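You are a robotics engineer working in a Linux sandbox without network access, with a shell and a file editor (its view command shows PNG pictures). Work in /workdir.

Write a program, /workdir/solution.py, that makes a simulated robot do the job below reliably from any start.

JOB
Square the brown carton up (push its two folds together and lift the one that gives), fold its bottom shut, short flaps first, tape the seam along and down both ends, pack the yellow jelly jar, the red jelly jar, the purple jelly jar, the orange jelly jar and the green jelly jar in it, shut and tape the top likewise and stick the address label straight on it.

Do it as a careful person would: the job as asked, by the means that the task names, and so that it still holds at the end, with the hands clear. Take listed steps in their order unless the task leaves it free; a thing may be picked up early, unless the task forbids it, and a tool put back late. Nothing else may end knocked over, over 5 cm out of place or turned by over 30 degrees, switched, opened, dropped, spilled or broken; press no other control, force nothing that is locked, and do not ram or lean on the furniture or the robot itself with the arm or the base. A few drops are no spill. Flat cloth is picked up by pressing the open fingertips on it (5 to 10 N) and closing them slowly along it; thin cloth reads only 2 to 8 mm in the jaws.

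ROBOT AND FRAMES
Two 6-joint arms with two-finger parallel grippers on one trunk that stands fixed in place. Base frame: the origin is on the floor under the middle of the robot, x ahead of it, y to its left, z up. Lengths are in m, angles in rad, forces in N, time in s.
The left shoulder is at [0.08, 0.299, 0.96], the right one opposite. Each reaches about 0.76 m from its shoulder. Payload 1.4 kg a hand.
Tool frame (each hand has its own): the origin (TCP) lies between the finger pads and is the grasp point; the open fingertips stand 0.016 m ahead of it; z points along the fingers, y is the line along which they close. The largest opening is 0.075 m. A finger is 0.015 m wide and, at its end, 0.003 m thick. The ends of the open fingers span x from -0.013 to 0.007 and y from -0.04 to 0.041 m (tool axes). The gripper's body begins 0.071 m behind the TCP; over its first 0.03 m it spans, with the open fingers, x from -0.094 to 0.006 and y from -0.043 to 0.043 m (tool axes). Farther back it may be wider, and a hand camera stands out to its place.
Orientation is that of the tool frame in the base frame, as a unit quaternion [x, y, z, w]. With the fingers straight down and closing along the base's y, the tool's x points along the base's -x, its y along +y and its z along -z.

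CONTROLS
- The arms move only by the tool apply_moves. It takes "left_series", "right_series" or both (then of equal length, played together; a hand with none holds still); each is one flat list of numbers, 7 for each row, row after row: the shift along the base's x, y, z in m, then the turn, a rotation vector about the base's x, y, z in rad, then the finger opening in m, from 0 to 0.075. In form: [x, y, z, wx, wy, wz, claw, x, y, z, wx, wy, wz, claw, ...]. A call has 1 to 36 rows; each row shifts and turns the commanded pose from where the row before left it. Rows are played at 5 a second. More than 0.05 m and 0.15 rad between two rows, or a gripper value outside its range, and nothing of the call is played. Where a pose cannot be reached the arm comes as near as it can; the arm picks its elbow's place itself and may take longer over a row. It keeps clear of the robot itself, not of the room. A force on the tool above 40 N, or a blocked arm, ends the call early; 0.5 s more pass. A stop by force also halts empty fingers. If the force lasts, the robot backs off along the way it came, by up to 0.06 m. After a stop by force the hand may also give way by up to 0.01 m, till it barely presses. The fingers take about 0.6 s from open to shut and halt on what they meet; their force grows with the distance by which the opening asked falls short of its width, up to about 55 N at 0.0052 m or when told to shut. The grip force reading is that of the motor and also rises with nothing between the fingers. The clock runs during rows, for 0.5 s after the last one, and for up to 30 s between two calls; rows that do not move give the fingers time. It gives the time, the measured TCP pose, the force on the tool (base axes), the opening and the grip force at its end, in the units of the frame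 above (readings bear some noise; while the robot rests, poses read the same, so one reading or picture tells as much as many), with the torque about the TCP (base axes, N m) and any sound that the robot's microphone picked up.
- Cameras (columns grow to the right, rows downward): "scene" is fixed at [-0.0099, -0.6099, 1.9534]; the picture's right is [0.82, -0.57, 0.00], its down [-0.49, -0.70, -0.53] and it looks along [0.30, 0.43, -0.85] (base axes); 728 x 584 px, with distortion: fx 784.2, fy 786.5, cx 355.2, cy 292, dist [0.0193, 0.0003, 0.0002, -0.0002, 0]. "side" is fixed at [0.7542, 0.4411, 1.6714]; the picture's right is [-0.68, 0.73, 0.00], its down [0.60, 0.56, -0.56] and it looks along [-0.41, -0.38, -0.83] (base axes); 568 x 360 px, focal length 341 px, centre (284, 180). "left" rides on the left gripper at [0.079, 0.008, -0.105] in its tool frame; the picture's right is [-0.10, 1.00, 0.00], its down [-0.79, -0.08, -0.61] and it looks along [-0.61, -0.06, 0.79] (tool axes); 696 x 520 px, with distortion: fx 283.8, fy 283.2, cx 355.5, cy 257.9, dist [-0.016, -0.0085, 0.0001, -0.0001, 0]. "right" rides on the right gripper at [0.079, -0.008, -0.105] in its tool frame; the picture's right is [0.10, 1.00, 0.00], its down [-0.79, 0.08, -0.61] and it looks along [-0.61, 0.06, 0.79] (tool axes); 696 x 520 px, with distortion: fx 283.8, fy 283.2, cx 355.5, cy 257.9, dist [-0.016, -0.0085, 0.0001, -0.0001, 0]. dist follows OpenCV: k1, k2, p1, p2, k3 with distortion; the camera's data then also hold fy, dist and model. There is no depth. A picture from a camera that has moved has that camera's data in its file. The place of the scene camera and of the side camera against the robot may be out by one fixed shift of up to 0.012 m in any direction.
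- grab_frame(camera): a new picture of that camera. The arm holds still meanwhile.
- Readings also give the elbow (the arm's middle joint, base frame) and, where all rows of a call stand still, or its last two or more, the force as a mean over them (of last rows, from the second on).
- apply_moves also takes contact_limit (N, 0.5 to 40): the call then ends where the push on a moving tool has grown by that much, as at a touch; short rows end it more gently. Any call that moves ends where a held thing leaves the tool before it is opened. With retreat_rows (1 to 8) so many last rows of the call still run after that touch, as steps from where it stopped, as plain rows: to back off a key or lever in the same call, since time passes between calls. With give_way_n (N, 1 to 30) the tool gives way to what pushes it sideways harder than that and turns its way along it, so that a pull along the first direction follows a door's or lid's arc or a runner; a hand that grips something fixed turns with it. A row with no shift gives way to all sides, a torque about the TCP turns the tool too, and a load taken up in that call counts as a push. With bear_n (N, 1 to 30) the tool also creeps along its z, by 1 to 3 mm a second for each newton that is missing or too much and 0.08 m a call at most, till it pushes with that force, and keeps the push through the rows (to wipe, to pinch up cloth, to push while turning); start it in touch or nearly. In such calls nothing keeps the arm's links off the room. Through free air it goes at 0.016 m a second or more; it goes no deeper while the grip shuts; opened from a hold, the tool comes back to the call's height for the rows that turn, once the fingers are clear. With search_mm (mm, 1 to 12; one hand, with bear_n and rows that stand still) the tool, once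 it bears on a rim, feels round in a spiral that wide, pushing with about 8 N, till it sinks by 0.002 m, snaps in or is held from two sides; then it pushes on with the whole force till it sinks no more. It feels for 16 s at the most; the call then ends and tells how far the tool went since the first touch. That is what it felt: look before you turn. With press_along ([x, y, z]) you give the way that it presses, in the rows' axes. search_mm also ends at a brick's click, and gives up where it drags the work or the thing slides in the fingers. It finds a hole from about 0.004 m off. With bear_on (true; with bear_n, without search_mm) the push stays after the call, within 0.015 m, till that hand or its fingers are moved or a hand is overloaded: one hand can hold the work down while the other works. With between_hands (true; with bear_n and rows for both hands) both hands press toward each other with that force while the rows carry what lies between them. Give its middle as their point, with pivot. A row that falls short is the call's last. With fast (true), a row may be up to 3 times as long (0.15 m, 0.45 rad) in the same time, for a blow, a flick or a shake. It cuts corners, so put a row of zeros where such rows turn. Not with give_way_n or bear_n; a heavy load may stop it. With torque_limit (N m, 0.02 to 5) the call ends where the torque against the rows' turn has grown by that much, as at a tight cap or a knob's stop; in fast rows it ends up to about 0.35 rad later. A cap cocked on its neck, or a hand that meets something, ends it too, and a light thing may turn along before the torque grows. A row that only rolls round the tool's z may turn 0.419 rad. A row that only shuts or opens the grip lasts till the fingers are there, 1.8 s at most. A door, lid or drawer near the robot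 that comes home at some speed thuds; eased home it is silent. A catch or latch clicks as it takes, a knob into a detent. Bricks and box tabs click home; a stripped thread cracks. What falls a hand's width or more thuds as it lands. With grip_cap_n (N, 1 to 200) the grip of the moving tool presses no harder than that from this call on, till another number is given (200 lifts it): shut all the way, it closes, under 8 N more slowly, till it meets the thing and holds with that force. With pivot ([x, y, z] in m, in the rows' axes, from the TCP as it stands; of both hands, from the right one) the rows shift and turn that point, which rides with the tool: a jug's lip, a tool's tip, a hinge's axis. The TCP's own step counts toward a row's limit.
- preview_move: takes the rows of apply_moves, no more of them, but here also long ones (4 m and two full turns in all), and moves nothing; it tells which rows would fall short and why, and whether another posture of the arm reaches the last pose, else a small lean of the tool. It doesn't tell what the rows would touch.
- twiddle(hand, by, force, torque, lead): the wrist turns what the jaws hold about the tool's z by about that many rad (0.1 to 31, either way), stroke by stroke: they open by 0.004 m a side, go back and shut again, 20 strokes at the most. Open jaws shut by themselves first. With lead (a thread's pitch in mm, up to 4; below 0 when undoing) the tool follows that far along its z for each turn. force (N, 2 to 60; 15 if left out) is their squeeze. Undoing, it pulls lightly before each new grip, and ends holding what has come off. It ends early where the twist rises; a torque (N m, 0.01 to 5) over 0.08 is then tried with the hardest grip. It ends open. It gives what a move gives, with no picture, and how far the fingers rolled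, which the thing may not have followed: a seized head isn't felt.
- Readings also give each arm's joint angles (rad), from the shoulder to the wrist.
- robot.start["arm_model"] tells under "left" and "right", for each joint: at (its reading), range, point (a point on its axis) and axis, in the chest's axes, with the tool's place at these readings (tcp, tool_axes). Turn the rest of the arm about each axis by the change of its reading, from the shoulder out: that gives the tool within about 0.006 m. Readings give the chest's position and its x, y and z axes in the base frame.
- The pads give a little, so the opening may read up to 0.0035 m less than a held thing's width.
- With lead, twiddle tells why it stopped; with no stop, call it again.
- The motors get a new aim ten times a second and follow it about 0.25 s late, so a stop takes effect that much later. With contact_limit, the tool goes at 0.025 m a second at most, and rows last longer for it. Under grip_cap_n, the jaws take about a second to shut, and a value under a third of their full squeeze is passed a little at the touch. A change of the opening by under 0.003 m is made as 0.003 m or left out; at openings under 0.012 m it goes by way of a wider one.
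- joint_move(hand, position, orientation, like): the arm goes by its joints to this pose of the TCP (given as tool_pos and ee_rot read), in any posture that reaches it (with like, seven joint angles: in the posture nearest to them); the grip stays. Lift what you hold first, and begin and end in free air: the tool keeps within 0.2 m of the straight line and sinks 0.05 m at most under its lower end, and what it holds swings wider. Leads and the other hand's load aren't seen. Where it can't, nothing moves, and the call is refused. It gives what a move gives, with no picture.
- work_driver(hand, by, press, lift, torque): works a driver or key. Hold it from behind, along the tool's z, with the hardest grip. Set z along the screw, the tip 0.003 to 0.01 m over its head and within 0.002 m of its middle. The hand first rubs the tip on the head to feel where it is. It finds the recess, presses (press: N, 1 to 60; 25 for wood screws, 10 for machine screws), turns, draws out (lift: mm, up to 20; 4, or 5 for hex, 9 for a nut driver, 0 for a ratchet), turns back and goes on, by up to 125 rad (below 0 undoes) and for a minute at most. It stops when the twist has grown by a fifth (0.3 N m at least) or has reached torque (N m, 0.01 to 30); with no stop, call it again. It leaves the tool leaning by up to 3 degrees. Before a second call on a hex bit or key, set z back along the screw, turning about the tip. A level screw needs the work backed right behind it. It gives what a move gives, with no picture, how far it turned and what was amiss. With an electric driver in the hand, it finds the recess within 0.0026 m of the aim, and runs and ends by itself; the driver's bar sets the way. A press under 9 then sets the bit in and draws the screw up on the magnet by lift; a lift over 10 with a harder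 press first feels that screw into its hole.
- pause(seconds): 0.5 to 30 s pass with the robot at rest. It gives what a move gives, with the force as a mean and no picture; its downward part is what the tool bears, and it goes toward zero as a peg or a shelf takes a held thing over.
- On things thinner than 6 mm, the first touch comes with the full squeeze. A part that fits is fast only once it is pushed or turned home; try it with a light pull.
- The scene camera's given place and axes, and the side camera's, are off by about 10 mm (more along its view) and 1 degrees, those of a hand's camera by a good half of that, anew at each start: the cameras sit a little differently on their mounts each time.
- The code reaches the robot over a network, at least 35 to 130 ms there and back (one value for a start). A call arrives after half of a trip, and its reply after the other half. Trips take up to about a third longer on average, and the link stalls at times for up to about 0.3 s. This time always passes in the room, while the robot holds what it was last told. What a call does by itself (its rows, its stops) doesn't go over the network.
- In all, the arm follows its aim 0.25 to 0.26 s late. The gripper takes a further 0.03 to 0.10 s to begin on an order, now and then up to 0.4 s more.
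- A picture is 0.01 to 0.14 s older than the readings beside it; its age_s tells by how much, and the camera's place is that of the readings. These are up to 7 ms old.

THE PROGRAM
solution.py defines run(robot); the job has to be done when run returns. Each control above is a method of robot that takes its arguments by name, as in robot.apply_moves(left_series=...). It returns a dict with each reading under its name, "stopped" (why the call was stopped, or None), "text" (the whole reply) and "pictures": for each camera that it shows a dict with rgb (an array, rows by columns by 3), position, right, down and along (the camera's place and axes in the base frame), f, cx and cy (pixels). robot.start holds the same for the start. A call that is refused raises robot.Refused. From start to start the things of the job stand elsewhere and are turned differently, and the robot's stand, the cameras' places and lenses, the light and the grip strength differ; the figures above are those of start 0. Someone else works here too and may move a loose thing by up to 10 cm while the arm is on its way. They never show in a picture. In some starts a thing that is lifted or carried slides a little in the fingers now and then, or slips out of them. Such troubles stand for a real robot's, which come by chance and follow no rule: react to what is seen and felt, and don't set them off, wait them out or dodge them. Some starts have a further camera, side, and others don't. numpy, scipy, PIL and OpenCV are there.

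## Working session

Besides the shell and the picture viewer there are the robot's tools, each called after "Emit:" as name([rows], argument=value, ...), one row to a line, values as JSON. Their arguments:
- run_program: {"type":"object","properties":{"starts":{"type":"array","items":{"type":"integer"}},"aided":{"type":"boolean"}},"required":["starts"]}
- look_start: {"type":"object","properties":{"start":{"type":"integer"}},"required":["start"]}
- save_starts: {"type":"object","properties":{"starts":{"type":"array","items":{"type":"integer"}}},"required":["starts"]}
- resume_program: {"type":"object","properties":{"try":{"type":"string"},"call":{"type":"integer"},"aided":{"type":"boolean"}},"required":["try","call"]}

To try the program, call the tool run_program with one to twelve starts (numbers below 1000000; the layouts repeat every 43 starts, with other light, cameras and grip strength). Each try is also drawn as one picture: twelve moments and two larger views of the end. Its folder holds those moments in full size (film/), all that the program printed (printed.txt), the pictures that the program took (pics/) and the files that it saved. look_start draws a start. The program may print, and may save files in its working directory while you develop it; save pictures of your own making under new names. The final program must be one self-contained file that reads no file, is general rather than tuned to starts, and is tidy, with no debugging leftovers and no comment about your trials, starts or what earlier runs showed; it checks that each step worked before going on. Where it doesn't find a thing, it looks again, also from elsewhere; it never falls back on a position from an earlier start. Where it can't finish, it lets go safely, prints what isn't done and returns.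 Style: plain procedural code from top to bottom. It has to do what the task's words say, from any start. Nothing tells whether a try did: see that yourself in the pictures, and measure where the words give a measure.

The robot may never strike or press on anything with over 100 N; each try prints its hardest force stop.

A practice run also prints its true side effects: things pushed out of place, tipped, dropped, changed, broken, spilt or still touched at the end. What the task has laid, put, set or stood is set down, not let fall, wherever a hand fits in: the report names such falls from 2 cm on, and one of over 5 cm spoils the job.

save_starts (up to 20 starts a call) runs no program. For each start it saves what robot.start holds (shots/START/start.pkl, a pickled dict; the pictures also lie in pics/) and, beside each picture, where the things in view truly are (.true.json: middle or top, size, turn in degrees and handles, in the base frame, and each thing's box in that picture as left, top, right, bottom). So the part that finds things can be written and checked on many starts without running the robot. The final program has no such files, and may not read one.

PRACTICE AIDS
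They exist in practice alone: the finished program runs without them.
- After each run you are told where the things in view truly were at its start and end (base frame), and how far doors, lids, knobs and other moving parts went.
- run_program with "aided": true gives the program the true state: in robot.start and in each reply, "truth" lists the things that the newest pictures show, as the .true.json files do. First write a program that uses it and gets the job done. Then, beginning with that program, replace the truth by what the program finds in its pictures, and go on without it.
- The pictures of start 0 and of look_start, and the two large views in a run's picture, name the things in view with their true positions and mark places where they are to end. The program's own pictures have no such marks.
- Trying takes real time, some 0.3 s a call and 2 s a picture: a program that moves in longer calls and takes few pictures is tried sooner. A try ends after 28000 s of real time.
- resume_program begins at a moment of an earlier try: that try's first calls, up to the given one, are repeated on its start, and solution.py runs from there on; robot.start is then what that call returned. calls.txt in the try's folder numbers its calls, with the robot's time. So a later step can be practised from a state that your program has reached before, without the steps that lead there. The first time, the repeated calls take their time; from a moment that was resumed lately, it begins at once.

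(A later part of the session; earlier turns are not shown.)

```bash
cd /workdir; cat dev/straddles.py; python3 dev/straddles.py 137 135 134 133 | cut -c1-150
```

```text
import re,glob,sys,numpy as np
def nums(s): return [float(x) for x in re.findall(r'-?\d+\.?\d*',s)]
rows=[]
for r in sorted(sum((glob.glob(f'/workdir/runs/{a}_*') for a in sys.argv[1:]),[])):
    L=open(r+'/log.txt').read().splitlines(); top=False
    for i,l in enumerate(L):
        if 'STEP 9' in l: top=True
        m=re.match(r'\d+: straddle \[(.*?)\] err\[(.*?)\](.*)',l)
        if not m: continue
        s=next(x for x in L[i::-1] if ': slid' in x); ms=re.match(r'\d+: slid \[(.*?)\] (\S+) \[(.*?)\] err\[(.*?)\]',s); e=next((x for x in L[i::-1] if ': eased' in x),'0 0 99')
        if not ms: continue
        k='t' if top else 'b'; g=lambda n:int((re.search(n+k+r'(\d+)',m[3]) or [0,'0'])[1])
        sc=L[i-1].split()[2]; bad='TROUBLE' if 'TROUBLE' in L[i+1] else 'jam' if any('jammed' in x for x in L[i:i+6]) else ''
        rows.append((nums(m[1])[0]+nums(m[2])[0],bool(bad) or 0<min(g('l'),g('r'))<85,f"{r.split('/')[-1]:14}{k} slid {nums(ms[1])[0]:5.1f} err {nums(ms[4])[0]:3.0f} lead {float(ms[2]):3.0f} eased {float(e.split()[2]):4.1f} end {nums(m[1])[0]:5.1f} z {nums(m[1])[2]:4.1f} err {nums(m[2])[0]:3.0f} L{g('l')} R{g('r')} sc {sc} {bad}"))
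rows.sort(); u=np.array([x[0] for x in rows]); print(len(rows),u.mean(),u.std())
for k,(x,bad,s) in enumerate(rows):
    if k<14 or k>len(rows)-8 or bad: print('%5.1f'%x,s)
for k in 'bt':
    v=np.array([x for x,_,s in rows if s[14]==k]); print(k,len(v),v.mean().round(1),v.std().round(1),v.min().round(1),v.max().round(1))
94 -2.3957446808510636 2.7809348991904748
 -9.3 135_start192  b slid  -3.6 err  -4 lead  14 eased  0.2 end -10.3 z -3.2 err   1 L93 R71 sc 0.47 jam
 -7.8 135_start192  b slid  -3.8 err  -5 lead  18 eased -2.8 end -10.8 z -2.1 err   3 L91 R57 sc 0.49 TROUBLE
 -7.8 135_start192  b slid  -3.2 err  -3 lead  13 eased  0.7 end  -4.8 z -5.0 err  -3 L95 R89 sc 0.55 
 -6.5 135_start189  b slid  -3.6 err  -2 lead  21 eased  1.8 end -10.5 z -4.0 err   4 L97 R93 sc 0.58 TROUBLE
 -6.4 137_start252  t slid  -4.7 err  -1 lead  10 eased  1.9 end  -4.4 z -4.9 err  -2 L95 R95 sc 0.55 
 -6.2 137_start245  b slid  -6.2 err   0 lead  24 eased  9.8 end  -6.2 z -5.6 err   0 L95 R90 sc 0.56 
 -5.9 135_start173  b slid  -3.6 err  -1 lead  12 eased  0.1 end  -3.9 z -4.4 err  -2 L96 R94 sc 0.45 
 -5.6 134_start152  b slid  -1.5 err  -2 lead  12 eased  3.0 end  -3.6 z -5.3 err  -2 L95 R95 sc 0.61 
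 -5.5 135_start189  b slid  -6.1 err   0 lead  12 eased -1.2 end  -5.5 z -2.0 err   0 L96 R94 sc 0.60 
 -5.4 133_start86   b slid  -3.3 err  -2 lead  13 eased  1.2 end  -3.4 z -5.1 err  -2 L96 R96 sc 0.57 
 -5.4 133_start87   b slid  -3.6 err   0 lead  15 eased  0.5 end  -4.4 z -2.1 err  -1 L95 R95 sc 0.54 
 -5.1 134_start134  b slid  -2.3 err  -1 lead  15 eased  1.5 end  -3.1 z -5.3 err  -2 L95 R95 sc 0.61 
 -5.1 135_start187  t slid  -2.3 err  -1 lead  11 eased  1.2 end  -2.1 z -4.5 err  -3 L95 R94 sc 0.56 
 -4.9 134_start133  b slid  -2.7 err  -1 lead  11 eased  0.6 end  -3.9 z -6.5 err  -1 L97 R97 sc 0.60 
  2.5 137_start242  b slid   0.2 err   1 lead  14 eased  1.5 end   2.5 z -4.3 err   0 L75 R96 sc 0.55 jam
  3.0 133_start120  t slid  -0.9 err   4 lead  11 eased  2.6 end   1.0 z -7.4 err   2 L97 R97 sc 0.54 
  3.1 137_start254  b slid   6.3 err  -2 lead  17 eased  1.0 end   4.1 z -5.1 err  -1 L96 R96 sc 0.49 
  3.3 133_start126  t slid  -1.0 err   3 lead   7 eased -0.0 end   4.3 z -5.8 err  -1 L95 R96 sc 0.50 
  3.5 137_start252  b slid  10.4 err  -1 lead  17 eased  3.5 end   5.5 z -10.8 err  -2 L54 R102 sc 0.52 jam
  3.5 137_start256  b slid   7.1 err   0 lead  14 eased  3.7 end   5.5 z -8.5 err  -2 L78 R101 sc 0.51 
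  4.5 137_start252  b slid   3.7 err   0 lead  17 eased  1.2 end   5.5 z -6.6 err  -1 L66 R99 sc 0.53 jam
  4.8 137_start252  t slid   1.1 err   2 lead  11 eased  1.3 end   6.8 z -4.5 err  -2 L71 R95 sc 0.48 jam
b 52 -2.9 2.9 -9.3 4.5
t 42 -1.8 2.5 -6.4 4.8
```

```bash
cd /workdir; python3 dev/post.py 137_start252 162 194 | cut -c1-190; awk -F: '$1>=163 && $1<=192' runs/137_start252/log.txt | cut -c1-150; python3 dev/post.py 137_start252 905 921 | cut -c1-190;
```

```text
162 settle L[-58 -86 49] e[-6 -1 -1] r1 F[-1 1 -1] o2 R[69 5 6] e[-1 0 3] r1 F[2 1 9] o0 | err[7 4 2] y-0.6 s0 t90 bb-5 fb-10 lb52 rb84 rw87
163 ease | err[7 4 2] y-0.6 s0 t90 bb-5 fb-10 lb52 rb84 rw87
164 let_go_of_fl L[-58 -84 48] e[-6 0 -2] r1 F[-1 2 1] o20 R[72 3 2] e[2 -2 -1] r1 F[1 0 8] o0 | err[7 5 2] y-0.6 s0 t90 bb-5 lb52 rb91 rw87
165 let_go_of_fl L[-57 -95 116] e[-5 1 -3] r1 F[0 1 0] o20 | err[8 4 2] y-1.6 s0 t90 bb-5 lb52 rb91 rw87
166 travel L[-43 -29 71] e[2 -1 2] r1 F[0 0 0] o75 | err[8 4 2] y-1.6 s0 t90 bb-5 lb52 rb92 rw87
171 fold L[-28 -27 47] e[-2 1 -1] r0 F[-1 2 2] o75 | err[-1 2 2] y0.2 s-1 t90 bb-5 lb54 rb92 rw87
172 fold L[-23 -27 39] e[-4 1 -1] r0 F[-1 -1 -1] o75 R[81 1 2] e[1 -3 -1] r1 F[1 0 7] o0 | err[-1 2 2] y0.2 s-1 t90 bb-5 lb62 rb93 rw87
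173 fold L[-17 -28 28] e[-4 0 -1] r0 F[-2 -1 1] o75 R[80 1 2] e[0 -3 -1] r1 F[0 0 6] o0 | err[-1 2 2] y0.2 s-1 t90 bb-5 ft2 lb73 rb93 rw87
174 fold L[-13 -29 15] e[-4 -1 -3] r0 F[0 1 2] o75 | err[-1 2 2] y0.2 s-1 t90 bb-5 ft2 lb84 rb93 rw87
175 fold L[-14 -28 4] e[-6 0 -2] r1 F[-1 0 3] o75 R[82 0 -4] e[2 -4 -7] r2 F[-1 0 5] o0 | err[-1 3 2] y0.2 s-1 t90 bb-5 ft2 lb94 rb106 rw87
176 slide_to_str L[-12 -28 3] e[-13 0 -2] r2 F[-3 -2 2] o75 | err[-1 3 2] y0.2 s-1 t90 bb-5 ft2 lb94 rb106 rw87
177 slide_to_str L[-11 -28 4] e[-14 0 -1] r2 F[-1 0 3] o75 | err[-1 3 1] y0.2 s-1 t90 bb-5 ft2 lb94 rb106 rw87
178 slide_to_str L[-9 -28 4] e[-15 0 -1] r3 F[-2 -1 2] o75 | err[-2 2 1] y0.2 s-1 t90 bb-5 ft2 lb94 rb107 rw87
179 slide_to_str L[-5 -29 4] e[-14 -1 -1] r3 F[-2 -1 1] o75 R[83 -1 -5] e[3 -5 -8] r2 F[-2 0 6] o0 | err[-3 3 1] y0.2 s-1 t90 bb-5 ft2 lb95 rb108 rw87
180 slide_to_str L[-2 -29 4] e[-14 -1 -1] r3 F[-2 -1 2] o75 R[83 -2 -5] e[3 -5 -8] r2 F[-1 0 6] o0 | err[-5 3 0] y0.2 s-1 t90 bb-5 ft2 lb96 rb109 rw87
181 slide_to_str L[-1 -29 2] e[-15 -1 -3] r2 F[-2 -1 2] o75 R[84 -2 -6] e[4 -6 -9] r3 F[-1 1 6] o0 | err[-5 3 0] y0.2 s-1 t90 bb-5 ft2 lb96 rb110 rw87
182 slide_to_str L[1 -30 2] e[-14 -2 -3] r2 F[-2 -2 1] o75 | err[-5 3 0] y0.2 s-1 t90 bb-5 ft2 lb96 rb110 rw87
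187 slide_to_str L[10 -32 -1] e[-8 -4 -7] r2 F[0 -2 0] o75 R[80 -1 -8] e[5 -6 -11] r3 F[0 0 6] o0 | err[-1 4 0] y-0.1 s-1 t90 bb-5 ft2 lb78 rb112 rw87
192 slide_to_str L[4 -31 -10] e[3 -3 -7] r2 F[1 0 1] o75 R[80 -1 -7] e[4 -5 -10] r3 F[-2 1 6] o0 | err[-2 3 1] y1.2 s-1 t90 bb-5 fb-2 lb75 rb112 rw87
193 ease L[3 -34 -11] e[2 -6 -8] r2 F[0 0 1] o75 R[75 2 -1] e[0 -3 -3] r1 F[0 0 -1] o0 | err[1 5 2] y0.2 s-1 t90 bb-5 lb54 rb102 rw87
194 straddle_sho R[149 17 58] e[-1 -3 -2] r1 F[-1 -2 -2] o40 | err[1 5 2] y0.2 s-1 t90 bb-5 ft2 lb54 rb102 rw87
170: see 0.58 (0.425,0.034) t-0 y-116 s87 [50 92 -1 -6] | err[-1 3 2] y0.2 s-1 t90 bb-5 lb52 rb92 rw87
175: fold 0 [-13.6 -28.5 4.1] bb-5 ft2 lb94 rb106 rw87
186: see 0.57 (0.423,0.030) t0 y-116 s87 [92 92 -1 -4] | err[0 3 0] y-0.1 s-1 t90 bb-5 ft2 lb96 rb111 rw87
191: see 0.60 (0.423,0.030) t0 y-116 s87 [89 92 -1 -3] | err[-1 4 0] y0.2 s-1 t90 bb-5 lb77 rb112 rw87
191: slid [ 10.4 -32.4 -2.2] 16.9261511644948 [79.8 -1.3 -7.7] err[-1 4 0] y0.2 s-1 t90 bb-5 lb77 rb112 rw87
905 fold L[-11 -29 16] e[-1 -1 -2] r0 F[1 4 2] o75 R[68 4 4] e[-1 0 1] r0 F[0 0 2] o0 | err[-1 1 3] y0.5 s-1 t90 bb90 ft-2 lt82 rb90 rt90 rw89
906 fold L[-10 -29 4] e[-2 -1 -1] r0 F[0 -1 3] o75 | err[-1 1 3] y0.5 s-1 t90 bb90 ft-2 lt93 rb90 rt90 rw89
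907 slide_to_str L[-8 -29 3] e[-8 -1 -2] r1 F[-1 3 3] o75 | err[-1 1 3] y0.5 s-1 t90 bb90 ft-2 lt94 rb90 rt90 rw89
908 slide_to_str L[-7 -30 2] e[-11 -2 -3] r2 F[-1 0 2] o75 | err[-1 1 3] y0.5 s-1 t90 bb90 ft-2 lt94 rb90 rt90 rw89
909 slide_to_str L[-4 -30 2] e[-10 -2 -3] r2 F[-2 0 2] o75 | err[-1 1 3] y0.5 s-1 t90 bb90 ft-2 lt94 rb90 rt90 rw89
910 slide_to_str L[0 -31 2] e[-10 -3 -3] r2 F[-2 0 2] o75 | err[-1 1 3] y0.5 s-1 t90 bb90 ft-2 lt94 rb90 rt90 rw89
915 slide_to_str L[1 -32 1] e[-11 -4 -4] r2 F[-1 -1 2] o75 | err[2 2 3] y0.1 s-1 t90 bb90 fb90 ft-2 lt95 rt90 rw89
920 slide_to_str L[3 -33 -4] e[2 -5 -1] r1 F[1 1 4] o75 R[67 2 2] e[0 -1 -1] r1 F[-1 1 1] o0 | err[2 2 3] y-0.0 s-1 t90 bb90 fb90 ft-2 lt71 rt95 rw89
921 ease R[68 2 2] e[1 -2 -1] r0 F[-2 2 -2] o0 | err[2 2 3] y-0.0 s-1 t90 bb90 fb90 ft-2 lt71 rt95 rw89
```

```bash
cd /workdir; python3 dev/post.py 137_start193 266 275 | cut -c1-200; python3 dev/post.py 137_start240 170 215 | grep "fold\|turn_far" | tail -9 | cut -c1-200; awk -F: '$1>=275 && $1<=330' runs/137_start193/log.txt | cut -c1-150
```

```text
266 turn_far_fla L[-1 -31 -4] e[-2 -3 -1] r1 F[0 -2 3] o75 R[75 39 30] e[-1 2 2] r1 F[1 2 3] o3 | err[-1 3 2] y-0.6 s1 t88 bb55 lb98 rb97 rw87
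267 ease | err[-1 3 2] y-0.6 s1 t88 bb55 lb98 rb97 rw87
268 bend_long_fl L[-1 -70 97] e[-1 -2 -3] r0 F[-1 0 -2] o75 | err[-1 2 2] y-0.6 s1 t88 bb55 lb86 rb92 rw87
269 travel L[2 -111 58] e[2 -2 0] r1 F[0 3 2] o0 | err[-1 3 2] y-0.6 s1 t88 bb55 lb86 rb92 rw87
270 fold L[0 -86 58] e[0 -4 -1] r1 F[0 -2 -2] o0 | err[-1 3 2] y-0.6 s1 t88 bb55 lb86 rb92 rw87
271 fold L[1 -68 60] e[1 -9 2] r1 F[-1 -13 3] o0 R[78 43 29] e[1 6 2] r2 F[1 9 2] o3 | err[-3 -2 2] y0.4 s0 t88 bb55 fb7 lb86 rb89 rw88
272 fold L[2 -68 29] e[2 -30 -18] r7 F[0 -10 5] o0 R[79 45 29] e[2 8 1] r2 F[-1 10 0] o3 | err[-4 -6 1] y1.4 s0 t89 bb56 fb7 lb86 rb89 rw88
273 turn_far_fla L[1 -67 28] e[1 -29 -19] r7 F[0 -8 3] o0 R[77 53 35] e[-2 1 0] r2 F[-1 5 -1] o3 | err[-4 -8 1] y1.4 s0 t89 bb45 fb7 ft-2 lb86 rb88 rw88
274 fold L[-4 -54 4] e[-4 -32 -25] r8 F[1 -6 4] o0 R[82 62 34] e[3 10 -1] r3 F[-2 2 0] o3 | err[-9 -22 1] y4.4 s0 t90 bb46 fb4 ft-3 lb84 rb88 rw88
275 ease L[-3 -53 5] e[-3 -31 -24] r8 F[0 -8 -2] o0 | err[-9 -22 1] y4.4 s0 t90 bb46 fb4 lb84 rb88 rw88
196 turn_far_fla R[77 51 39] e[-2 1 -1] r1 F[1 1 1] o3 | err[-1 0 1] y0.4 s-1 t90 bb35 ft2 lb95 rb96 rw89
197 turn_far_fla R[78 38 27] e[0 0 -1] r1 F[2 1 4] o3 | err[-1 1 1] y0.4 s-1 t90 bb56 lb95 rb96 rw89
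201 fold L[0 -83 57] e[0 -5 -3] r1 F[0 -2 -2] o0 | err[-2 -1 1] y1.4 s-1 t90 bb56 lb87 rb88 rw89
202 fold L[-1 -63 54] e[-1 -6 -3] r1 F[0 -8 2] o0 R[78 38 26] e[0 0 -2] r1 F[-2 6 2] o3 | err[0 2 1] y0.4 s-1 t90 bb58 fb22 lb87 rb88 rw89
203 fold L[-1 -45 43] e[-1 -9 -3] r1 F[0 -9 4] o0 R[77 37 27] e[-1 -1 -1] r1 F[1 6 2] o3 | err[-1 1 1] y0.4 s-1 t90 bb58 fb44 lb87 rb88 rw89
204 turn_far_fla L[-1 -45 42] e[-1 -9 -4] r1 F[-1 -5 3] o0 R[75 42 34] e[-3 -3 -1] r2 F[2 4 0] o3 | err[0 2 1] y0.4 s-1 t90 bb46 fb44 lb87 rb87 rw89
205 fold L[0 -30 21] e[0 -9 -7] r2 F[0 -4 6] o0 | err[0 2 1] y0.4 s-1 t90 bb45 fb72 lb89 rb88 rw89
206 fold L[1 -27 3] e[1 -12 -2] r2 F[0 -4 9] o0 R[75 43 34] e[-2 -2 -1] r1 F[-1 1 0] o3 | err[0 1 1] y0.4 s-1 t90 bb44 fb90 lb90 rb90 rw89
207 fold L[1 -26 4] e[1 -11 -1] r2 F[-1 -2 15] o0 | err[0 1 1] y0.4 s-1 t90 bb44 fb90 lb90 rb90 rw89
286: see 0.62 (0.394,0.005) t-0 y-113 s87 [82 88 3 27] | err[-1 0 2] y-0.0 s-0 t90 bb30 lb80 rb88 rw88
289: see 0.62 (0.394,0.005) t-0 y-113 s87 [86 86 3 28] | err[-1 0 2] y0.0 s-1 t90 bb30 lb80 rb88 rw88
298: far [-0.6 1.8 0. ] 2.6
305: far [-0.3 -1.2 -0.6] 2.8
313: fold 2 [ 5.6 -18.2 6.9] bb46 fb90 ft-3 lb90 rb90 rw89
320: see 0.56 (0.400,-0.002) t0 y-114 s87 [90 90 89 33] | err[1 2 2] y0.4 s-1 t90 bb34 fb90 ft-4 lb90 rb90 rw88
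327: fold 3 [70.9 19.4 7. ] bb90 fb90 lb90 rb90 rw88
```

```bash
cd /workdir; cat src/l_tape.py; awk -F: '$1>=275 && $1<=345' runs/137_start257/log.txt | cut -c1-150
```

```text
# ---------------------------------------------------------------- taping

GUN_GRIPS = {RIGHT: (vec(-0.196, 0.0335, 0.003), pointing(0, 30)), LEFT: (vec(-0.239, 0.0335, 0.005), tool_axes(rot_y(rad(10)) @ EZ, EX))}
HANDOVER_AXES = rot_z(rad(46)) @ rot_y(rad(20)) @ rot_x(rad(89))
HANDOVER = vec(0.32, 0.14, 1.182) - HANDOVER_AXES @ (-0.22, 0.0335, 0), HANDOVER_AXES
ROLLER, LEG, TAPE_FORCE, DROOP = 0.012, 0.042, 5.5, 1.0
TOP, HOLDING_FORCE, STEADYING = CARD + ROLLER, 11, pointing(180, 40)
END, LEAN = {RIGHT: 1.0, LEFT: -1.0}, {RIGHT: 28, LEFT: 23}
# How far the roller sinks as it meets the wall, and creeps inward as it comes down on the seam.
SINK, CREEP = {RIGHT: 0.005, LEFT: 0.0}, {RIGHT: 0.007, LEFT: 0.0}
END_VIEW = {RIGHT: (0.13, 0.01, 0.07, pointing(185, 30)), LEFT: (-0.14, 0.02, 0.06, pointing(60, 35))}


def gun_grip(hand, p, R, claw):
    return p + R @ GUN_GRIPS[hand][0], R @ GUN_GRIPS[hand][1], claw, NO_PUSH


def holds_gun(hand):
    return holds(hand, 0.015, 0.03)


def check_gun(hand):
    if not holds_gun(hand):
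        raise Trouble(f"the {hand} hand has no hold of the tape gun")


def hold_gun(hand, p, R, droop=0.0):
    """The pads turn the handle flush with them; held level, the gun then droops between them."""
    place, axes = where(hand)
    gripped = (place - p) @ R * (1, 0, 1) + HANDLE[0] * EY
    R = turn(np.cross(R[:, 1], axes[:, 1] * np.sign(R[:, 1] @ axes[:, 1]))) @ R @ rot_y(rad(droop))
    hold(hand, GUN, place - R @ gripped, R)


def see_gun(hand):
    """Learns from the other cameras' last pictures how the gun has settled in the hand."""
    def settled(x):
        Q = R @ rot_y(rad(x[0])) @ R.T
        return place + Q @ (p - place) + R @ x[1:], Q @ R

    (p, R), place, S.held[hand] = held_pose(hand), where(hand)[0], balls()
    views = [look(view["hand"], view) for view in S.views if view["hand"] != hand]
    fits = [fit_edges(views, lambda x: thing_outline(GUN, *settled(x)), [a, 0, 0, 0], [3, 0.004, 0.002, 0.002]) for a in range(-9, 10, 3)]
    x, score = max(fits, key=lambda fit: fit[1] - 0.0003 * fit[0][0] ** 2)
    note("gun", round(score, 2), x * (1, 1000, 1000, 1000), herr(GUN, p, R), herr(GUN, *settled(x)))
    hold(hand, GUN, *settled(x * (score > 0.45)))


def take_gun():
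    goal = approach(RIGHT, GUN, lambda gun: gun_grip(RIGHT, gun.p, gun.R, 0.055), 0.06)
    gun = S.things[GUN]
    move(RIGHT, backed(goal, 0.04), goal, speed=0.06)
    settle(RIGHT)
    close(RIGHT)
    check_gun(RIGHT)
    hold_gun(RIGHT, gun.p, gun.R, DROOP)
    S.gun_place = S.gun_place or gun
    move(RIGHT, bring(RIGHT, gun.p + 0.02 * EZ, gun.R), bring(RIGHT, gun.p + 0.09 * EZ, gun.R), speed=0.1)
    check_gun(RIGHT)


def put_gun_back():
    if S.grip[LEFT]:
        hand_over(LEFT)
        rest(LEFT)
    if not S.grip[RIGHT]:
        return
    p, R = S.gun_place.p, S.gun_place.R
    hold_gun(RIGHT, *held_pose(RIGHT), 2 * DROOP)
    travel(RIGHT, bring(RIGHT, p + 0.07 * EZ, R))
    set_down(RIGHT, p, R, 0.05)
    move(RIGHT, backed(S.aim[RIGHT], 0.07), speed=0.1)


def hand_over(giver):
    taker, (p, R) = OTHER[giver], HANDOVER
    travel(giver, bring(giver, p - 0.015 * EZ, R))
    move(giver, bring(giver, p, R))
    check_gun(giver)
    travel(taker, backed(gun_grip(taker, p, R, 0.06), 0.07))
    move(taker, gun_grip(taker, *held_pose(giver), 0.06), speed=0.08)
    settle(taker)
    close(taker)
    check_gun(taker)
    hold_gun(taker, *held_pose(giver))
    unhold(giver)
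    let_go = pose(giver, claw=0.06)
    move_both({taker: [S.aim[taker]] * 6 + [pose(taker, S.aim[taker][0] + 0.012 * EZ)],
               giver: [S.aim[giver]] * 2 + [let_go] * 3 + [backed(let_go, 0.08)]}, speed=0.1)
    check_gun(taker)


def gun_on_seam(hand, along, z, w=0.0, lean=0):
    """The roller on the seam, at this distance from the middle toward the hand's end; the handle leans back by lean more than usual."""
    out, a = END[hand] * EX, rad(LEAN[hand] + lean)
    ahead = -(out * np.sin(a) + EZ * np.cos(a))
    axes = np.column_stack([ahead, np.cross(np.cross(out, EZ), ahead), np.cross(out, EZ)])
    return S.box.middle + S.box.axes @ (along * out + (0, w, z)), S.box.axes @ axes


def roller(hand, along, z, w=0.0, push=(0, 0), lean=0):
    return bring(hand, *gun_on_seam(hand, along, z, w, lean), S.box.axes @ (push[0] * END[hand], 0, push[1]))


def roll(hand, *path, speed=0.04):
    """Rolls while the other hand keeps the carton from sliding."""
    move_both(braced(hand, path), speed)
    check_gun(hand)
    note("roll", ((held_pose(hand)[0] - S.box.middle) @ S.box.axes * 1000).round(), herr(GUN, *held_pose(hand)), terr(S.box), S.reply.get("heard", ""))


def tape_end_wall(hand, higher):
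    """Lays tape up the end wall; tells the roller's place across the seam at which tape was heard coming off, or None."""
    wall, foot = HALF_LENGTH + CARD + ROLLER, SINK[hand] - LEG
    for w in (0, -0.007, 0.007):
        move(hand, roller(hand, wall + 0.012, foot, w), speed=0.06)
        settle(hand, within=0.001, most=4)
        S.heard = ""
        roll(hand, roller(hand, wall - 0.006, foot, w), speed=0.03)
        roll(hand, *[roller(hand, wall, z, w, (-TAPE_FORCE, 0)) for z in (foot, foot + 0.012)], speed=0.02)
        if "rip" in S.heard:
            S.heard, brim = "", SINK[hand] + higher
            roll(hand, *[roller(hand, wall, brim - z, w, (-f, 0)) for z, f in ((0.014, TAPE_FORCE), (0.006, 3), (0.003, 0))], speed=0.025)
            return w
        roll(hand, roller(hand, wall + 0.012, foot + 0.012, w))
    return None


def run_along(hand, w, *places):
    """Presses tape on the seam up to each of the places, steering against the roller's drift."""
    for along in places:
        p, R = S.aim[hand][:2]
        drift = np.clip((held_pose(hand)[0] - p - R @ S.grip[hand].p) @ S.box.axes[:, 1], -0.015, 0.015)
        roll(hand, roller(hand, along, TOP - 0.003, w - 0.7 * drift, (0, -TAPE_FORCE), 3), speed=0.03)


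def lay_strip(hand, stop, closer, make_way=None):
    """Up the end wall, over the edge and along the seam to stop, where lifting the gun back cuts the tape; tells if it was laid in one piece.

    The tape tears if the roller skips too much round the edge, so it can be told to press closer to it.
    """
    w = tape_end_wall(hand, closer)
    if w is None:
        return False
    roll(hand, *[roller(hand, *place, w) for place in ((0.128, 0.012), (0.116, 0.029), (0.094, 0.029))], speed=0.05)
    settle(hand, most=3)
    roll(hand, roller(hand, 0.094 + CREEP[hand] + closer, TOP - 0.008, w), speed=0.05)
    run_along(hand, w / 2, 0.094, 0.076)
    if make_way:
        make_way()
    torn, S.heard = "snap" in S.heard, ""
    run_along(hand, w / 2, *np.linspace(0.076, stop, 4)[1:])
    laid, torn = "rip" in S.heard, torn or "snap" in S.heard
    S.tape_holds |= laid
    roll(hand, roller(hand, stop, TOP - 0.003, w / 2, (0, -2), 12), roller(hand, stop, TOP + 0.015, w / 2, lean=16), speed=0.03)
    roll(hand, roller(hand, stop + 0.02, 0.06, lean=14), roller(hand, stop + 0.05, 0.12, lean=12), speed=0.08)
    return laid and not torn


def hover(hand):
    travel(hand, roller(hand, 0.16, 0.0))
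    move(hand, roller(hand, 0.15, -LEG), speed=0.1)


def steady(u):
    """The right hand's open fingertips, on both sides of the seam, keep the carton in place."""
    move(RIGHT, at(u, 0, 0.014, STEADYING, 0.04), at(u, 0, 0.001, STEADYING, 0.04), speed=0.06)
    push_with(RIGHT, -HOLDING_FORCE * EZ)


def lift_off(hand, by=0.06):
    ease(hand)
    shift(hand, by * EZ, speed=0.08)


def push_carton(hand, place, inward, R, claw, middle, yaw):
    """The fingertips push the shut carton at a place on a wall, and keep to it on the way to the new pose."""
    def pusher(share, off, up=0.0, press=0):
        base = frame(*blend(start, (middle, rot_z(rad(yaw))), share))
        return on(base, place - (0.004 + off) * inward + up * EZ, R, claw, press * inward)

    start = S.box.middle, S.box.axes
    travel(hand, pusher(0, 0.02, 0.04))
    move(hand, pusher(0, 0.012), pusher(0, 0), *[pusher(share, 0, 0, 2) for share in np.linspace(0.15, 1, 6)], speed=0.04)
    move(hand, pusher(1, 0.015), pusher(1, 0.02, 0.08), speed=0.08)
    expect(x=middle[0], y=middle[1], yaw=yaw)
    rest(hand)
    see_carton(0.012, 6)


def push_back(hand, place, inward, R, slack):
    """Pushes the carton straight toward the working place if it lies more than slack short of it."""
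    way = S.box.axes @ inward
    short = (WORKING_PLACES[0][:2] - S.box.middle[:2]) @ way[:2]
    if short > slack and S.box.stance == STANDING and S.box.yaw > -135:
        note("back", hand, short)
        push_carton(hand, place, inward, R, 0.06, S.box.middle + (short - 0.01) * way, S.box.yaw)


def push_away():
    push_back(LEFT, vec(0, -HALF_WIDTH - CARD, -0.055), EY, pointing(90, 40), 0.025)


def push_to_the_left():
    push_back(RIGHT, vec(HALF_LENGTH + CARD, 0, -0.04), -EX, STEADYING, 0.04)


def make_room():
    """Pushes the carton to the right if the feeder leaves the gun no room at its left end."""
    for _ in range(2):
        if room_for(placed(GUN_NOSE, *gun_on_seam(LEFT, 0.15, -LEG))) < 0.01 and S.box.middle[1] > -0.05:
            note("room")
            rest(RIGHT)
            push_carton(LEFT, vec(-HALF_LENGTH - CARD, -0.055, -0.018), EX, ACROSS_FLAT, 0.0, S.box.middle + (0.005, -0.055, 0), S.box.yaw)


def tape_right_half():
    """The left hand holds the flaps down meanwhile."""
    take_gun()
    for closer in (0, 0.004):
        hover(RIGHT)
        see_carton(0.003, 1)
        see_gun(RIGHT)
        if lay_strip(RIGHT, 0.012, closer):
            return
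    raise Trouble("the tape was not laid in one piece")


def tape_left_half():
    """The left hand lays a strip from its end till it overlaps the first one; the right hand keeps the carton in place."""
    def make_way():
        lift_off(RIGHT, 0.014)
        steady(0.088)

    if not S.grip[LEFT]:
        make_room()
        if not S.grip[RIGHT]:
            take_gun()
        hand_over(RIGHT)
    for closer in (0, 0.003):
        hover(LEFT)
        travel(RIGHT, at(0.025, 0, 0.05, STEADYING, 0.04))
        see_carton(0.005, 2)
        see_gun(LEFT)
        steady(0.025)
        whole = lay_strip(LEFT, -0.048, closer, make_way)
        lift_off(RIGHT)
        if whole:
            return
    raise Trouble("the tape was not laid in one piece")


def look_from(hand, u, w, z, R):
    travel(hand, at(u, w, z, R, WIDE))
    view = look(hand)
    rest(hand)
    return view


def tape_missing(hand):
    """Whether a place on this hand's half of the seam, or on its end wall, has neither more colour nor more gloss than the card beside it."""
    places = [(u, CARD + 0.001) for u in np.arange(0, 0.101, 0.02)] + [(HALF_LENGTH + CARD + 0.002, -z) for z in (0.012, 0.03)]
    slant = 1 / np.tan(rad(S.box.skew))
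    points = np.array([[(END[hand] * u + slant * w, w, z) for w in (-0.045, -0.01, 0.01, 0.045)] for u, z in places]) @ S.box.axes.T + S.box.middle
    most = np.full(len(places), np.nan)
    for view in [look_from(hand, *END_VIEW[hand]), *S.views]:
        pixels, shown = project(view, points)
        shown &= ~hidden(points.reshape(-1, 3), view["place"], S.box.boxes).reshape(shown.shape)
        colours = sample(view["smooth"], pixels) + 1
        vivid, bright = (x[:, 1:3].mean(1) - x[:, ::3].mean(1) for x in (1 - colours.min(2) / colours.max(2), np.log(colours.max(2))))
        clear = shown.all(1) & (np.linalg.norm(pixels[:, 0] - pixels[:, 3], axis=1) > 25)
        most = np.fmax(most, np.where(clear, abs(vivid) + bright.clip(0), np.nan))
    note("tape", hand, (most * 100).round())
    return (most < 0.06).any()
283: see 0.57 (0.416,0.030) t-0 y-121 s88 [90 90 90 90] | err[0 -1 3] y-0.1 s-0 t90 bb85 fb90 lb90 rb90
283: gun 0.48 [13.3 -2.7 -1. -2. ] h[1 -6 -7]r[0 -7 1] h[-1 -6 0]r[ 2 -8 -48]
290: roll [124. -1. -41.] h[-3 -5 1]r[ 1 -7 -49] err[0 -1 3] y-0.1 s-0 t90
291: roll [124. -8. -33.] h[-1 -2 1]r[ 3 -4 -45] err[0 -1 3] y-0.1 s-0 t90
292: roll [138. 0. -26.] h[-4 -5 1]r[ 1 -9 -47] err[0 -1 3] y-0.1 s-0 t90
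297: roll [122. -10. -37.] h[-4 -5 -1]r[ 2 -6 -49] err[0 -1 3] y-0.1 s-0 t90
298: roll [123. -18. -30.] h[-2 -2 1]r[ 3 -3 -45] err[0 -1 3] y-0.1 s-0 t90
299: roll [135. -9. -21.] h[-4 -6 1]r[ 3 -8 -47] err[0 -1 3] y-0.1 s-0 t90
302: roll [123. 7. -39.] h[-5 -5 0]r[ 1 -6 -48] err[0 -1 3] y-0.1 s-0 t90
303: roll [124. -0. -34.] h[-1 -2 1]r[ 3 -2 -44] err[0 -1 3] y-0.1 s-0 t90
304: roll [138. 8. -27.] h[-4 -5 0]r[ 3 -7 -48] err[0 -1 3] y-0.1 s-0 t90
310: see 0.61 (0.416,0.029) t-0 y-121 s88 [90 90 90 90] | err[1 0 3] y-0.4 s-0 t90 bb85 fb90 lb90 rb90
310: gun 0.42 [ 1.7 -0.5 -0.4 0.6] h[-3 -5 0]r[ 1 -6 -51] h[-4 -5 2]r[ 2 -7 -56]
314: roll [121. 0. -37.] h[-4 -6 0]r[ 1 -6 -48] err[1 0 3] y-0.4 s-0 t90
315: roll [122. -6. -29.] h[-1 -2 1]r[ 3 -2 -44] err[1 0 3] y-0.4 s-0 t90
316: roll [137. 2. -22.] h[-3 -5 1]r[ 1 -7 -47] err[1 0 3] y-0.4 s-0 t90
323: roll [121. -6. -35.] h[-4 -5 0]r[ 1 -7 -50] err[1 0 3] y-0.4 s-0 t90
324: roll [122. -11. -28.] h[-1 -2 1]r[ 3 -3 -44] err[1 0 3] y-0.4 s-0 t90
325: roll [136. -6. -22.] h[-4 -5 -1]r[ 2 -6 -47] err[1 0 3] y-0.4 s-0 t90
329: roll [123. 6. -41.] h[-4 -4 -1]r[ 2 -6 -48] err[1 0 3] y-0.4 s-0 t90
330: roll [122. -2. -32.] h[-2 -2 1]r[ 5 -4 -45] err[1 0 3] y-0.4 s-0 t90
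331: roll [138. 4. -27.] h[-4 -5 1]r[ 2 -8 -49] err[1 0 3] y-0.4 s-0 t90
331: TROUBLE shut and tape: the tape was not laid in one piece tape_right_half:2117 < shut_and_tape:2652 < persist:2599
340: down [-4.5 0.5 -9. ] [-1.4 0.8 0.3] h[-3 -1 3]r[ 3 0 -48]
```

```bash
cd /workdir; grep -h "survey" runs/137_*/log.txt runs/136_start200/log.txt | cut -c1-150; grep -h ": gun " runs/13[3457]_*/log.txt | sed 's/\[ */[/g' | awk '{a=$4; gsub(/\[/,"",a); if (a>5 || a<-5 || $3<0.5) print}' | cut -c1-120;  grep -h ": gun " runs/13[3457]_*/log.txt | wc -l
```

```text
40: survey 0.66 0.92 0.93 1.13 0.8 0.94 0.81 1.1 0.74 [-1 0 0 -1 -1 -1] [-1 0 0 1 -2 2]
40: survey 0.71 0.95 0.97 1.17 0.98 1.09 1.0 1.04 0.77 [ 1 0 0 2 -1 0] [ 1 0 0 0 -1 -3]
40: survey 0.69 0.93 1.02 0.94 1.02 1.02 1.01 1.04 0.77 [-4 0 -1 -4 2 1] [-2 0 0 2 -1 -1]
40: survey 0.66 0.91 1.09 1.08 0.95 1.1 1.07 1.14 0.77 [-1 0 0 2 2 0] [-1 0 0 3 1 3]
116: survey 0.72 0.96 0.95 1.12 0.99 1.14 0.24 0.99 0.29 [-2 0 0 0 0 -4] [-2 0 0 4 1 -3]
116: TROUBLE survey: not found: yellow jar survey:1215 < survey:2822 < persist:2599
166: survey 0.58 0.75 [-2 0 0 0 0 -5] [-2 0 0 4 1 -4]
40: survey 0.69 0.96 1.12 1.07 1.09 1.15 1.05 1.0 0.71 [ 1 0 0 4 -1 -1] [ 0 0 0 3 1 -1]
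40: survey 0.67 0.95 0.86 1.04 1.02 0.89 1.02 1.12 0.77 [ 0 0 0 3 -1 -2] [ 0 0 0 3 1 -1]
40: survey 0.67 0.95 0.97 1.11 1.06 1.11 1.04 1.08 0.73 [ 0 0 0 2 1 -2] [ 2 0 0 1 -3 3]
40: survey 0.7 0.94 1.06 0.96 0.91 1.15 1.21 1.07 0.77 [-1 0 0 0 -2 4] [-1 0 0 3 0 0]
40: survey 0.69 0.92 1.05 1.09 1.05 1.07 1.04 1.11 0.76 [-3 0 0 -4 0 0] [-3 0 0 1 1 0]
40: survey 0.7 0.92 1.05 1.14 0.94 1.17 0.97 1.13 0.76 [0 0 0 2 1 1] [ 2 0 0 0 -4 0]
40: survey 0.68 0.9 1.03 1.09 0.92 1.11 1.02 1.03 0.66 [2 0 0 2 1 1] [ 2 0 0 -4 1 1]
40: survey 0.69 0.93 1.11 1.03 1.07 1.18 0.83 1.05 0.75 [-2 0 0 0 0 -4] [-2 0 0 4 1 -4]
300: gun 0.44 [1.1 -1.4 3.1 0.8] h[-1 -4 -4]r[0 -4 -2] h[-2 -1 -2]r[-1 -1 -5]
736: gun 0.48 [-0.7 1.3 1.8 -0.2] h[0 -4 -2]r[0 -1 0] h[1 -3 -3]r[1 1 2]
434: gun 0.71 [-1.5 -8.4 0.3 0.1] h[8 -4 1]r[10 -5 -3] h[-1 -4 0]r[2 -4 3]
472: gun 0.47 [0.2 -4.8 0.6 0.4] h[3 -2 -5]r[3 -3 1] h[-2 -2 -5]r[-2 -2 1]
903: gun 0.65 [-1.2 -7. 0.5 0.3] h[8 -3 0]r[9 -2 -3] h[1 -2 -1]r[2 -2 1]
331: gun 0.61 [-0.3 -3. 2.9 3.5] h[1 -4 -4]r[2 -3 1] h[-2 -1 -1]r[-1 0 5]
305: gun 0.7 [-0.157 0.631 -0.135 -0.67 ] h[0 0 -1]r[1 -3 -4] h[1 0 -1]r[2 -3 -4]
741: gun 0.59 [-1.1 0.1 0.6 0.4] h[-4 -2 -1]r[-3 0 1] h[-4 -2 -1]r[-3 0 5]
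308: gun 0.65 [-0.4 2.5 2. 2.8] h[-4 -1 -9]r[-4 1 -5] h[-1 0 -6]r[-1 3 -1]
784: gun 0.74 [-0.5 3.3 1.3 2.3] h[-4 -1 -7]r[-4 1 -4] h[-1 0 -5]r[-1 2 0]
272: gun 0.61 [-0.4 -2.1 1.5 0.4] h[2 0 -1]r[2 -3 -3] h[-1 2 -1]r[0 -2 -1]
685: gun 0.65 [-0.877 -0.594 0.014 0.275] h[-3 -1 0]r[-3 3 -1] h[-3 -1 0]r[-3 3 2]
775: gun 0.63 [-0.277 -0.744 0.036 0.508] h[-2 -2 0]r[-1 1 0] h[-2 -2 0]r[-2 1 2]
844: gun 0.72 [-0.1 -1.2 0.3 0.2] h[1 1 -1]r[1 -2 -2] h[0 1 -1]r[0 -2 -1]
271: gun 0.75 [-1.2 0.3 -0.1 -1.7] h[-1 -2 -4]r[-1 -4 0] h[-1 -2 -6]r[0 -4 2]
712: gun 0.74 [-1. 0.2 -0. -1.7] h[-2 -3 -2]r[1 -3 0] h[-2 -3 -4]r[1 -3 2]
246: gun 0.64 [-0.1 -0.7 -0.6 1.5] h[1 -5 -4]r[1 -3 -3] h[0 -6 -2]r[0 -3 -1]
680: gun 0.61 [-1.8 -0.2 -0. 1.1] h[0 -4 -3]r[0 -3 -2] h[0 -4 -3]r[0 -3 5]
301: gun 0.71 [-0.3 -1.2 0.3 0.1] h[0 -3 -2]r[-1 -4 0] h[-1 -2 -2]r[-2 -4 2]
780: gun 0.47 [-0.402 0.837 -0.075 -0.209] h[-1 0 1]r[0 -2 -2] h[0 0 1]r[1 -2 -1]
261: gun 0.71 [-0.4 -0.1 -0.1 -1.4] h[-1 0 5]r[0 -3 -1] h[-1 0 4]r[-1 -3 -1]
704: gun 0.78 [-0.33 -0.029 0.163 0.116] h[-4 -2 -4]r[-4 -4 2] h[-4 -2 -4]r[-4 -4 3]
249: gun 0.36 [1.8 -1. 2.1 1.7] h[1 -3 -4]r[1 -5 -1] h[0 0 -1]r[0 -3 -6]
679: gun 0.44 [1.5 -1. 0.8 1. ] h[0 -2 -4]r[-1 -2 1] h[-1 -1 -2]r[-2 -1 -3]
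724: gun 0.69 [-0.708 -0.391 0.054 0.262] h[2 0 1]r[4 -4 -3] h[2 0 2]r[3 -4 0]
294: gun 0.71 [-0. -3.3 -0.3 -1.6] h[4 3 5]r[5 -3 5] h[0 2 4]r[2 -3 4]
244: gun 0.72 [-0.2 -2.4 0.1 1. ] h[0 -1 -3]r[-1 -1 -1] h[-3 -1 -2]r[-3 -1 0]
284: gun 0.56 [-0.1 1.7 0.1 -1.1] h[-1 0 2]r[-2 -4 -1] h[1 1 1]r[0 -4 -1]
733: gun 0.58 [-0.123 0.955 0.118 -0.658] h[0 0 2]r[1 -3 -2] h[1 0 2]r[2 -3 -2]
398: gun 0.66 [-1.6 3.2 -0.2 -2.4] h[-8 2 4]r[-7 -1 -4] h[-4 2 2]r[-4 -1 0]
803: gun 0.74 [5.7 -2.1 0.1 0.2] h[-1 -3 -6]r[-1 -2 10] h[-3 -3 -2]r[-4 -2 -9]
1013: gun 0.78 [-0.02 -0.459 0.029 0.152] h[-4 -2 -2]r[-4 -2 -8] h[-4 -2 -1]r[-5 -2 -8]
1084: gun 0.75 [6.1 -2.4 0.1 0.2] h[-2 -2 -6]r[1 -1 12] h[-4 -2 -2]r[-2 -1 -10]
1470: gun 0.68 [-0.332 0.527 -0.224 -0.022] h[-8 1 -1]r[-7 -5 -3] h[-8 1 -1]r[-6 -5 -1]
236: gun 0.61 [-4.5 1.8 0.4 -2.4] h[-1 -4 -2]r[-2 -2 -2] h[1 -3 -8]r[0 -2 11]
688: gun 0.61 [-1.7 0.4 0.2 -0.2] h[-1 -3 -2]r[-1 -3 0] h[0 -3 -3]r[-1 -3 5]
275: gun 0.37 [-1.3 -0.4 -0.2 -0.2] h[-1 -3 -3]r[0 -2 0] h[-2 -3 -4]r[0 -2 4]
312: gun 0.58 [-0. 0.5 2.5 0.2] h[-2 -1 2]r[-2 -3 0] h[-2 1 2]r[-2 0 0]
735: gun 0.45 [-1.2 -1. -0.2 -0.3] h[-1 -2 -2]r[-3 -1 -2] h[-2 -2 -3]r[-3 -1 2]
780: gun 0.58 [5.8 5. 2.8 2.2] h[-7 -1 -2]r[-6 -3 21] h[-2 1 0]r[-3 0 -2]
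309: gun 0.52 [-0. -1.4 0.4 0. ] h[-2 -5 -6]r[-2 -2 0] h[-4 -4 -6]r[-4 -2 1]
540: gun 0.53 [-0.1 -4.4 -0.7 1. ] h[0 -4 -7]r[-1 2 -3] h[-4 -5 -6]r[-6 2 -2]
731: gun 0.53 [-0.2 -4.1 -0.6 1. ] h[0 -4 -6]r[0 2 -3] h[-5 -4 -5]r[-4 2 -1]
849: gun 0.55 [-0.337 -0.317 0.121 -0.263] h[-4 -4 -4]r[-4 -1 -1] h[-4 -4 -4]r[-5 0 -1]
282: gun 0.66 [-0.4 1.1 0.6 0.2] h[-2 -4 3]r[-1 -3 -3] h[-1 -3 3]r[0 -2 -2]
320: gun 0.55 [-1. 2.6 -0.1 0.6] h[-1 0 -2]r[-2 2 -3] h[2 0 -1]r[1 2 1]
792: gun 0.76 [-1.2 1.8 1.1 -0.3] h[3 -3 2]r[4 -3 -1] h[5 -2 1]r[6 -2 2]
372: gun 0.48 [1. -0.1 0.5 -0.1] h[-1 0 7]r[0 -3 1] h[-1 0 7]r[0 -3 -4]
823: gun 0.47 [-0.98 0.335 0.444 -0.721] h[-1 0 3]r[-1 -3 -4] h[-1 0 2]r[0 -3 0]
714: gun 0.72 [-0.3 0.8 0.6 1.1] h[0 -3 -4]r[0 2 -3] h[1 -2 -3]r[1 2 -1]
252: gun 0.74 [5.8 0.6 0. 0.1] h[-4 -3 -6]r[-6 -4 10] h[-4 -3 -3]r[-5 -4 -10]
318: gun 0.57 [-0.6 3. -0.2 -2.3] h[-7 1 4]r[-6 -3 0] h[-4 1 2]r[-3 -3 0]
300: gun 0.51 [-0.3 -1.1 0. 0.1] h[-3 -4 -6]r[-3 -2 0] h[-4 -4 -7]r[-4 -2 1]
317: gun 0.72 [-0.4 1. -2.2 -2.5] h[-1 2 5]r[-1 1 3] h[0 0 3]r[0 -1 2]
730: gun 0.49 [-0.3 -3.1 -1. 1.1] h[1 -2 -4]r[0 3 -1] h[-3 -3 -3]r[-3 2 1]
363: gun 0.7 [-0.4 2.1 -0.3 0.2] h[-1 -3 -2]r[-2 -3 -1] h[2 -3 -2]r[1 -4 1]
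857: gun 0.73 [-0.2 2.2 -0.3 0.3] h[-1 -4 -3]r[-2 2 1] h[1 -4 -2]r[0 1 2]
894: gun 0.5 [-0.6 2.9 0.3 -0.4] h[-3 -1 1]r[-2 -3 -3] h[0 0 1]r[1 -2 -1]
302: gun 0.7 [-2.6 0.2 -0.2 -0. ] h[3 3 4]r[4 2 -8] h[4 3 5]r[4 2 3]
714: gun 0.44 [3. 4.3 -0.1 0.2] h[-7 -5 -4]r[-6 -3 -4] h[-3 -5 -2]r[-1 -3 -14]
749: gun 0.71 [-0.2 1.1 0.1 -0.1] h[-4 3 2]r[-3 2 1] h[-3 3 2]r[-2 2 1]
312: gun 0.55 [-0.2 0.8 0.1 1.1] h[0 2 5]r[1 0 -2] h[1 2 6]r[1 0 0]
812: gun 0.49 [-0.408 0.25 0.279 0.622] h[0 1 3]r[1 -2 -4] h[1 2 4]r[1 -1 -1]
255: gun 0.74 [-0.384 0.034 0.005 0.076] h[0 -3 -3]r[1 -3 -1] h[0 -3 -4]r[1 -3 1]
717: gun 0.75 [-0.675 0.049 -0.328 -0.103] h[0 -3 -3]r[0 -2 2] h[0 -4 -4]r[0 -2 4]
337: gun 0.46 [0.459 0.369 0.925 -0.737] h[2 -3 -3]r[1 -2 3] h[2 -2 -3]r[2 -1 0]
374: gun 0.75 [-1.2 0.9 -0.1 -0.5] h[-1 -1 3]r[2 -3 -5] h[0 -1 2]r[3 -4 -1]
765: gun 0.55 [-4.8 1.7 -0.3 -2.3] h[0 -1 -1]r[1 -3 1] h[1 -2 -7]r[4 -3 15]
797: gun 0.44 [5.4 -0.7 0.9 1.2] h[2 -2 -8]r[4 -4 16] h[1 -1 -3]r[2 -3 -1]
330: gun 0.49 [-0.7 0.6 2.3 0.6] h[-5 -4 -10]r[-4 -3 -4] h[-5 -1 -9]r[-3 -1 -1]
367: gun 0.7 [-0.1 2.7 -1.2 -1.3] h[-3 2 4]r[-1 -3 5] h[0 1 3]r[1 -4 4]
348: gun 0.64 [-1.5 -2.1 -0.7 -2.4] h[1 -7 4]r[0 -4 2] h[-1 -8 1]r[-2 -5 5]
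387: gun 0.5 [-1.2 -6.5 -0.8 1.9] h[6 0 -9]r[5 1 -5] h[0 -1 -7]r[-1 0 2]
860: gun 0.66 [-1.3 -1.2 -0.9 -2.7] h[-1 -6 4]r[0 -1 1] h[-2 -7 1]r[-1 -2 3]
900: gun 0.68 [-0.2 -8.8 -0.7 3.8] h[4 0 -8]r[6 0 -7] h[-5 0 -4]r[-2 -1 -2]
740: gun 0.64 [-0.6 0.5 1. -1.4] h[4 2 5]r[5 -2 0] h[5 3 4]r[5 -1 1]
359: gun 0.47 [-0.2 0.3 3.2 1. ] h[-5 -4 -10]r[-4 -4 -1] h[-4 0 -9]r[-4 -1 0]
261: gun 0.62 [-0.278 0.065 -0.249 -0.35 ] h[-2 0 -4]r[-1 0 0] h[-2 -1 -5]r[-1 0 1]
746: gun 0.7 [-0.5 -0.2 0.3 -1.7] h[-1 -1 -2]r[0 -1 2] h[-1 0 -4]r[0 -1 2]
290: gun 0.56 [-0.87 -0.815 0.964 -0.933] h[6 -1 4]r[8 -2 -1] h[5 0 3]r[7 -1 2]
760: gun 0.5 [-2.4 0.9 0.8 -0.1] h[6 -1 6]r[6 -3 -12] h[8 0 6]r[7 -2 -2]
528: gun 0.47 [-1.3 4. -0.2 -1.4] h[-3 1 7]r[-1 -4 -5] h[2 1 6]r[3 -4 -1]
974: gun 0.49 [3.4 1.1 -0.2 1.1] h[2 1 4]r[5 -5 10] h[3 1 5]r[5 -5 -3]
383: gun 0.41 [-3.1 -1.9 -0.1 -0.2] h[2 -5 -5]r[2 -1 -2] h[0 -5 -7]r[0 -1 9]
420: gun 0.54 [-1. -5.2 0.5 0.3] h[11 1 3]r[10 -5 2] h[6 1 3]r[5 -5 6]
901: gun 0.58 [-2.8 -3.3 -0.5 -0.9] h[4 -3 -6]r[4 2 -1] h[1 -3 -8]r[1 1 8]
266: gun 0.41 [-0.2 -1.5 0.4 0.7] h[5 0 -8]r[4 -1 0] h[3 0 -7]r[3 0 1]
724: gun 0.63 [-0.3 3. 0.6 1. ] h[-4 0 -4]r[-5 0 2] h[-1 0 -4]r[-2 1 4]
289: gun 0.68 [-0.3 0.2 -0.1 1. ] h[2 -4 -2]r[3 -4 -2] h[2 -4 -2]r[4 -4 0]
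764: gun 0.68 [-0.542 0.269 -0.077 0.395] h[-1 -4 -1]r[-1 -2 -1] h[-1 -4 -1]r[-1 -2 1]
517: gun 0.6 [-0.3 2.3 -0.8 -2. ] h[-2 3 6]r[-2 1 1] h[0 2 4]r[0 0 0]
1133: gun 0.66 [-0.2 1.3 -1.4 -0.7] h[-2 4 4]r[-1 0 0] h[-1 3 3]r[0 -1 0]
318: gun 0.52 [-0.5 1.8 1.2 -1.2] h[5 1 7]r[6 -2 3] h[7 2 5]r[8 -1 4]
767: gun 0.45 [-0.9 -0.3 1.1 -0.9] h[7 1 6]r[10 -2 -1] h[6 2 5]r[9 -1 2]
273: gun 0.51 [-0.1 -0.1 1.2 0.3] h[-4 -2 -4]r[-3 -3 -1] h[-5 -1 -4]r[-3 -2 -1]
746: gun 0.69 [-0.096 0.341 0.07 0.672] h[0 0 2]r[1 -4 -4] h[0 0 2]r[1 -4 -3]
283: gun 0.48 [13.3 -2.7 -1. -2. ] h[1 -6 -7]r[0 -7 1] h[-1 -6 0]r[2 -8 -48]
310: gun 0.42 [1.7 -0.5 -0.4 0.6] h[-3 -5 0]r[1 -6 -51] h[-4 -5 2]r[2 -7 -56]
406: gun 0.45 [2. 0.8 -0.8 4.7] h[-1 -6 -4]r[-1 -7 0] h[-1 -7 1]r[0 -8 -2]
472: gun 0.69 [-0.467 0.725 0.017 -0.503] h[-4 2 3]r[-4 -5 0] h[-3 2 3]r[-4 -5 2]
225
```

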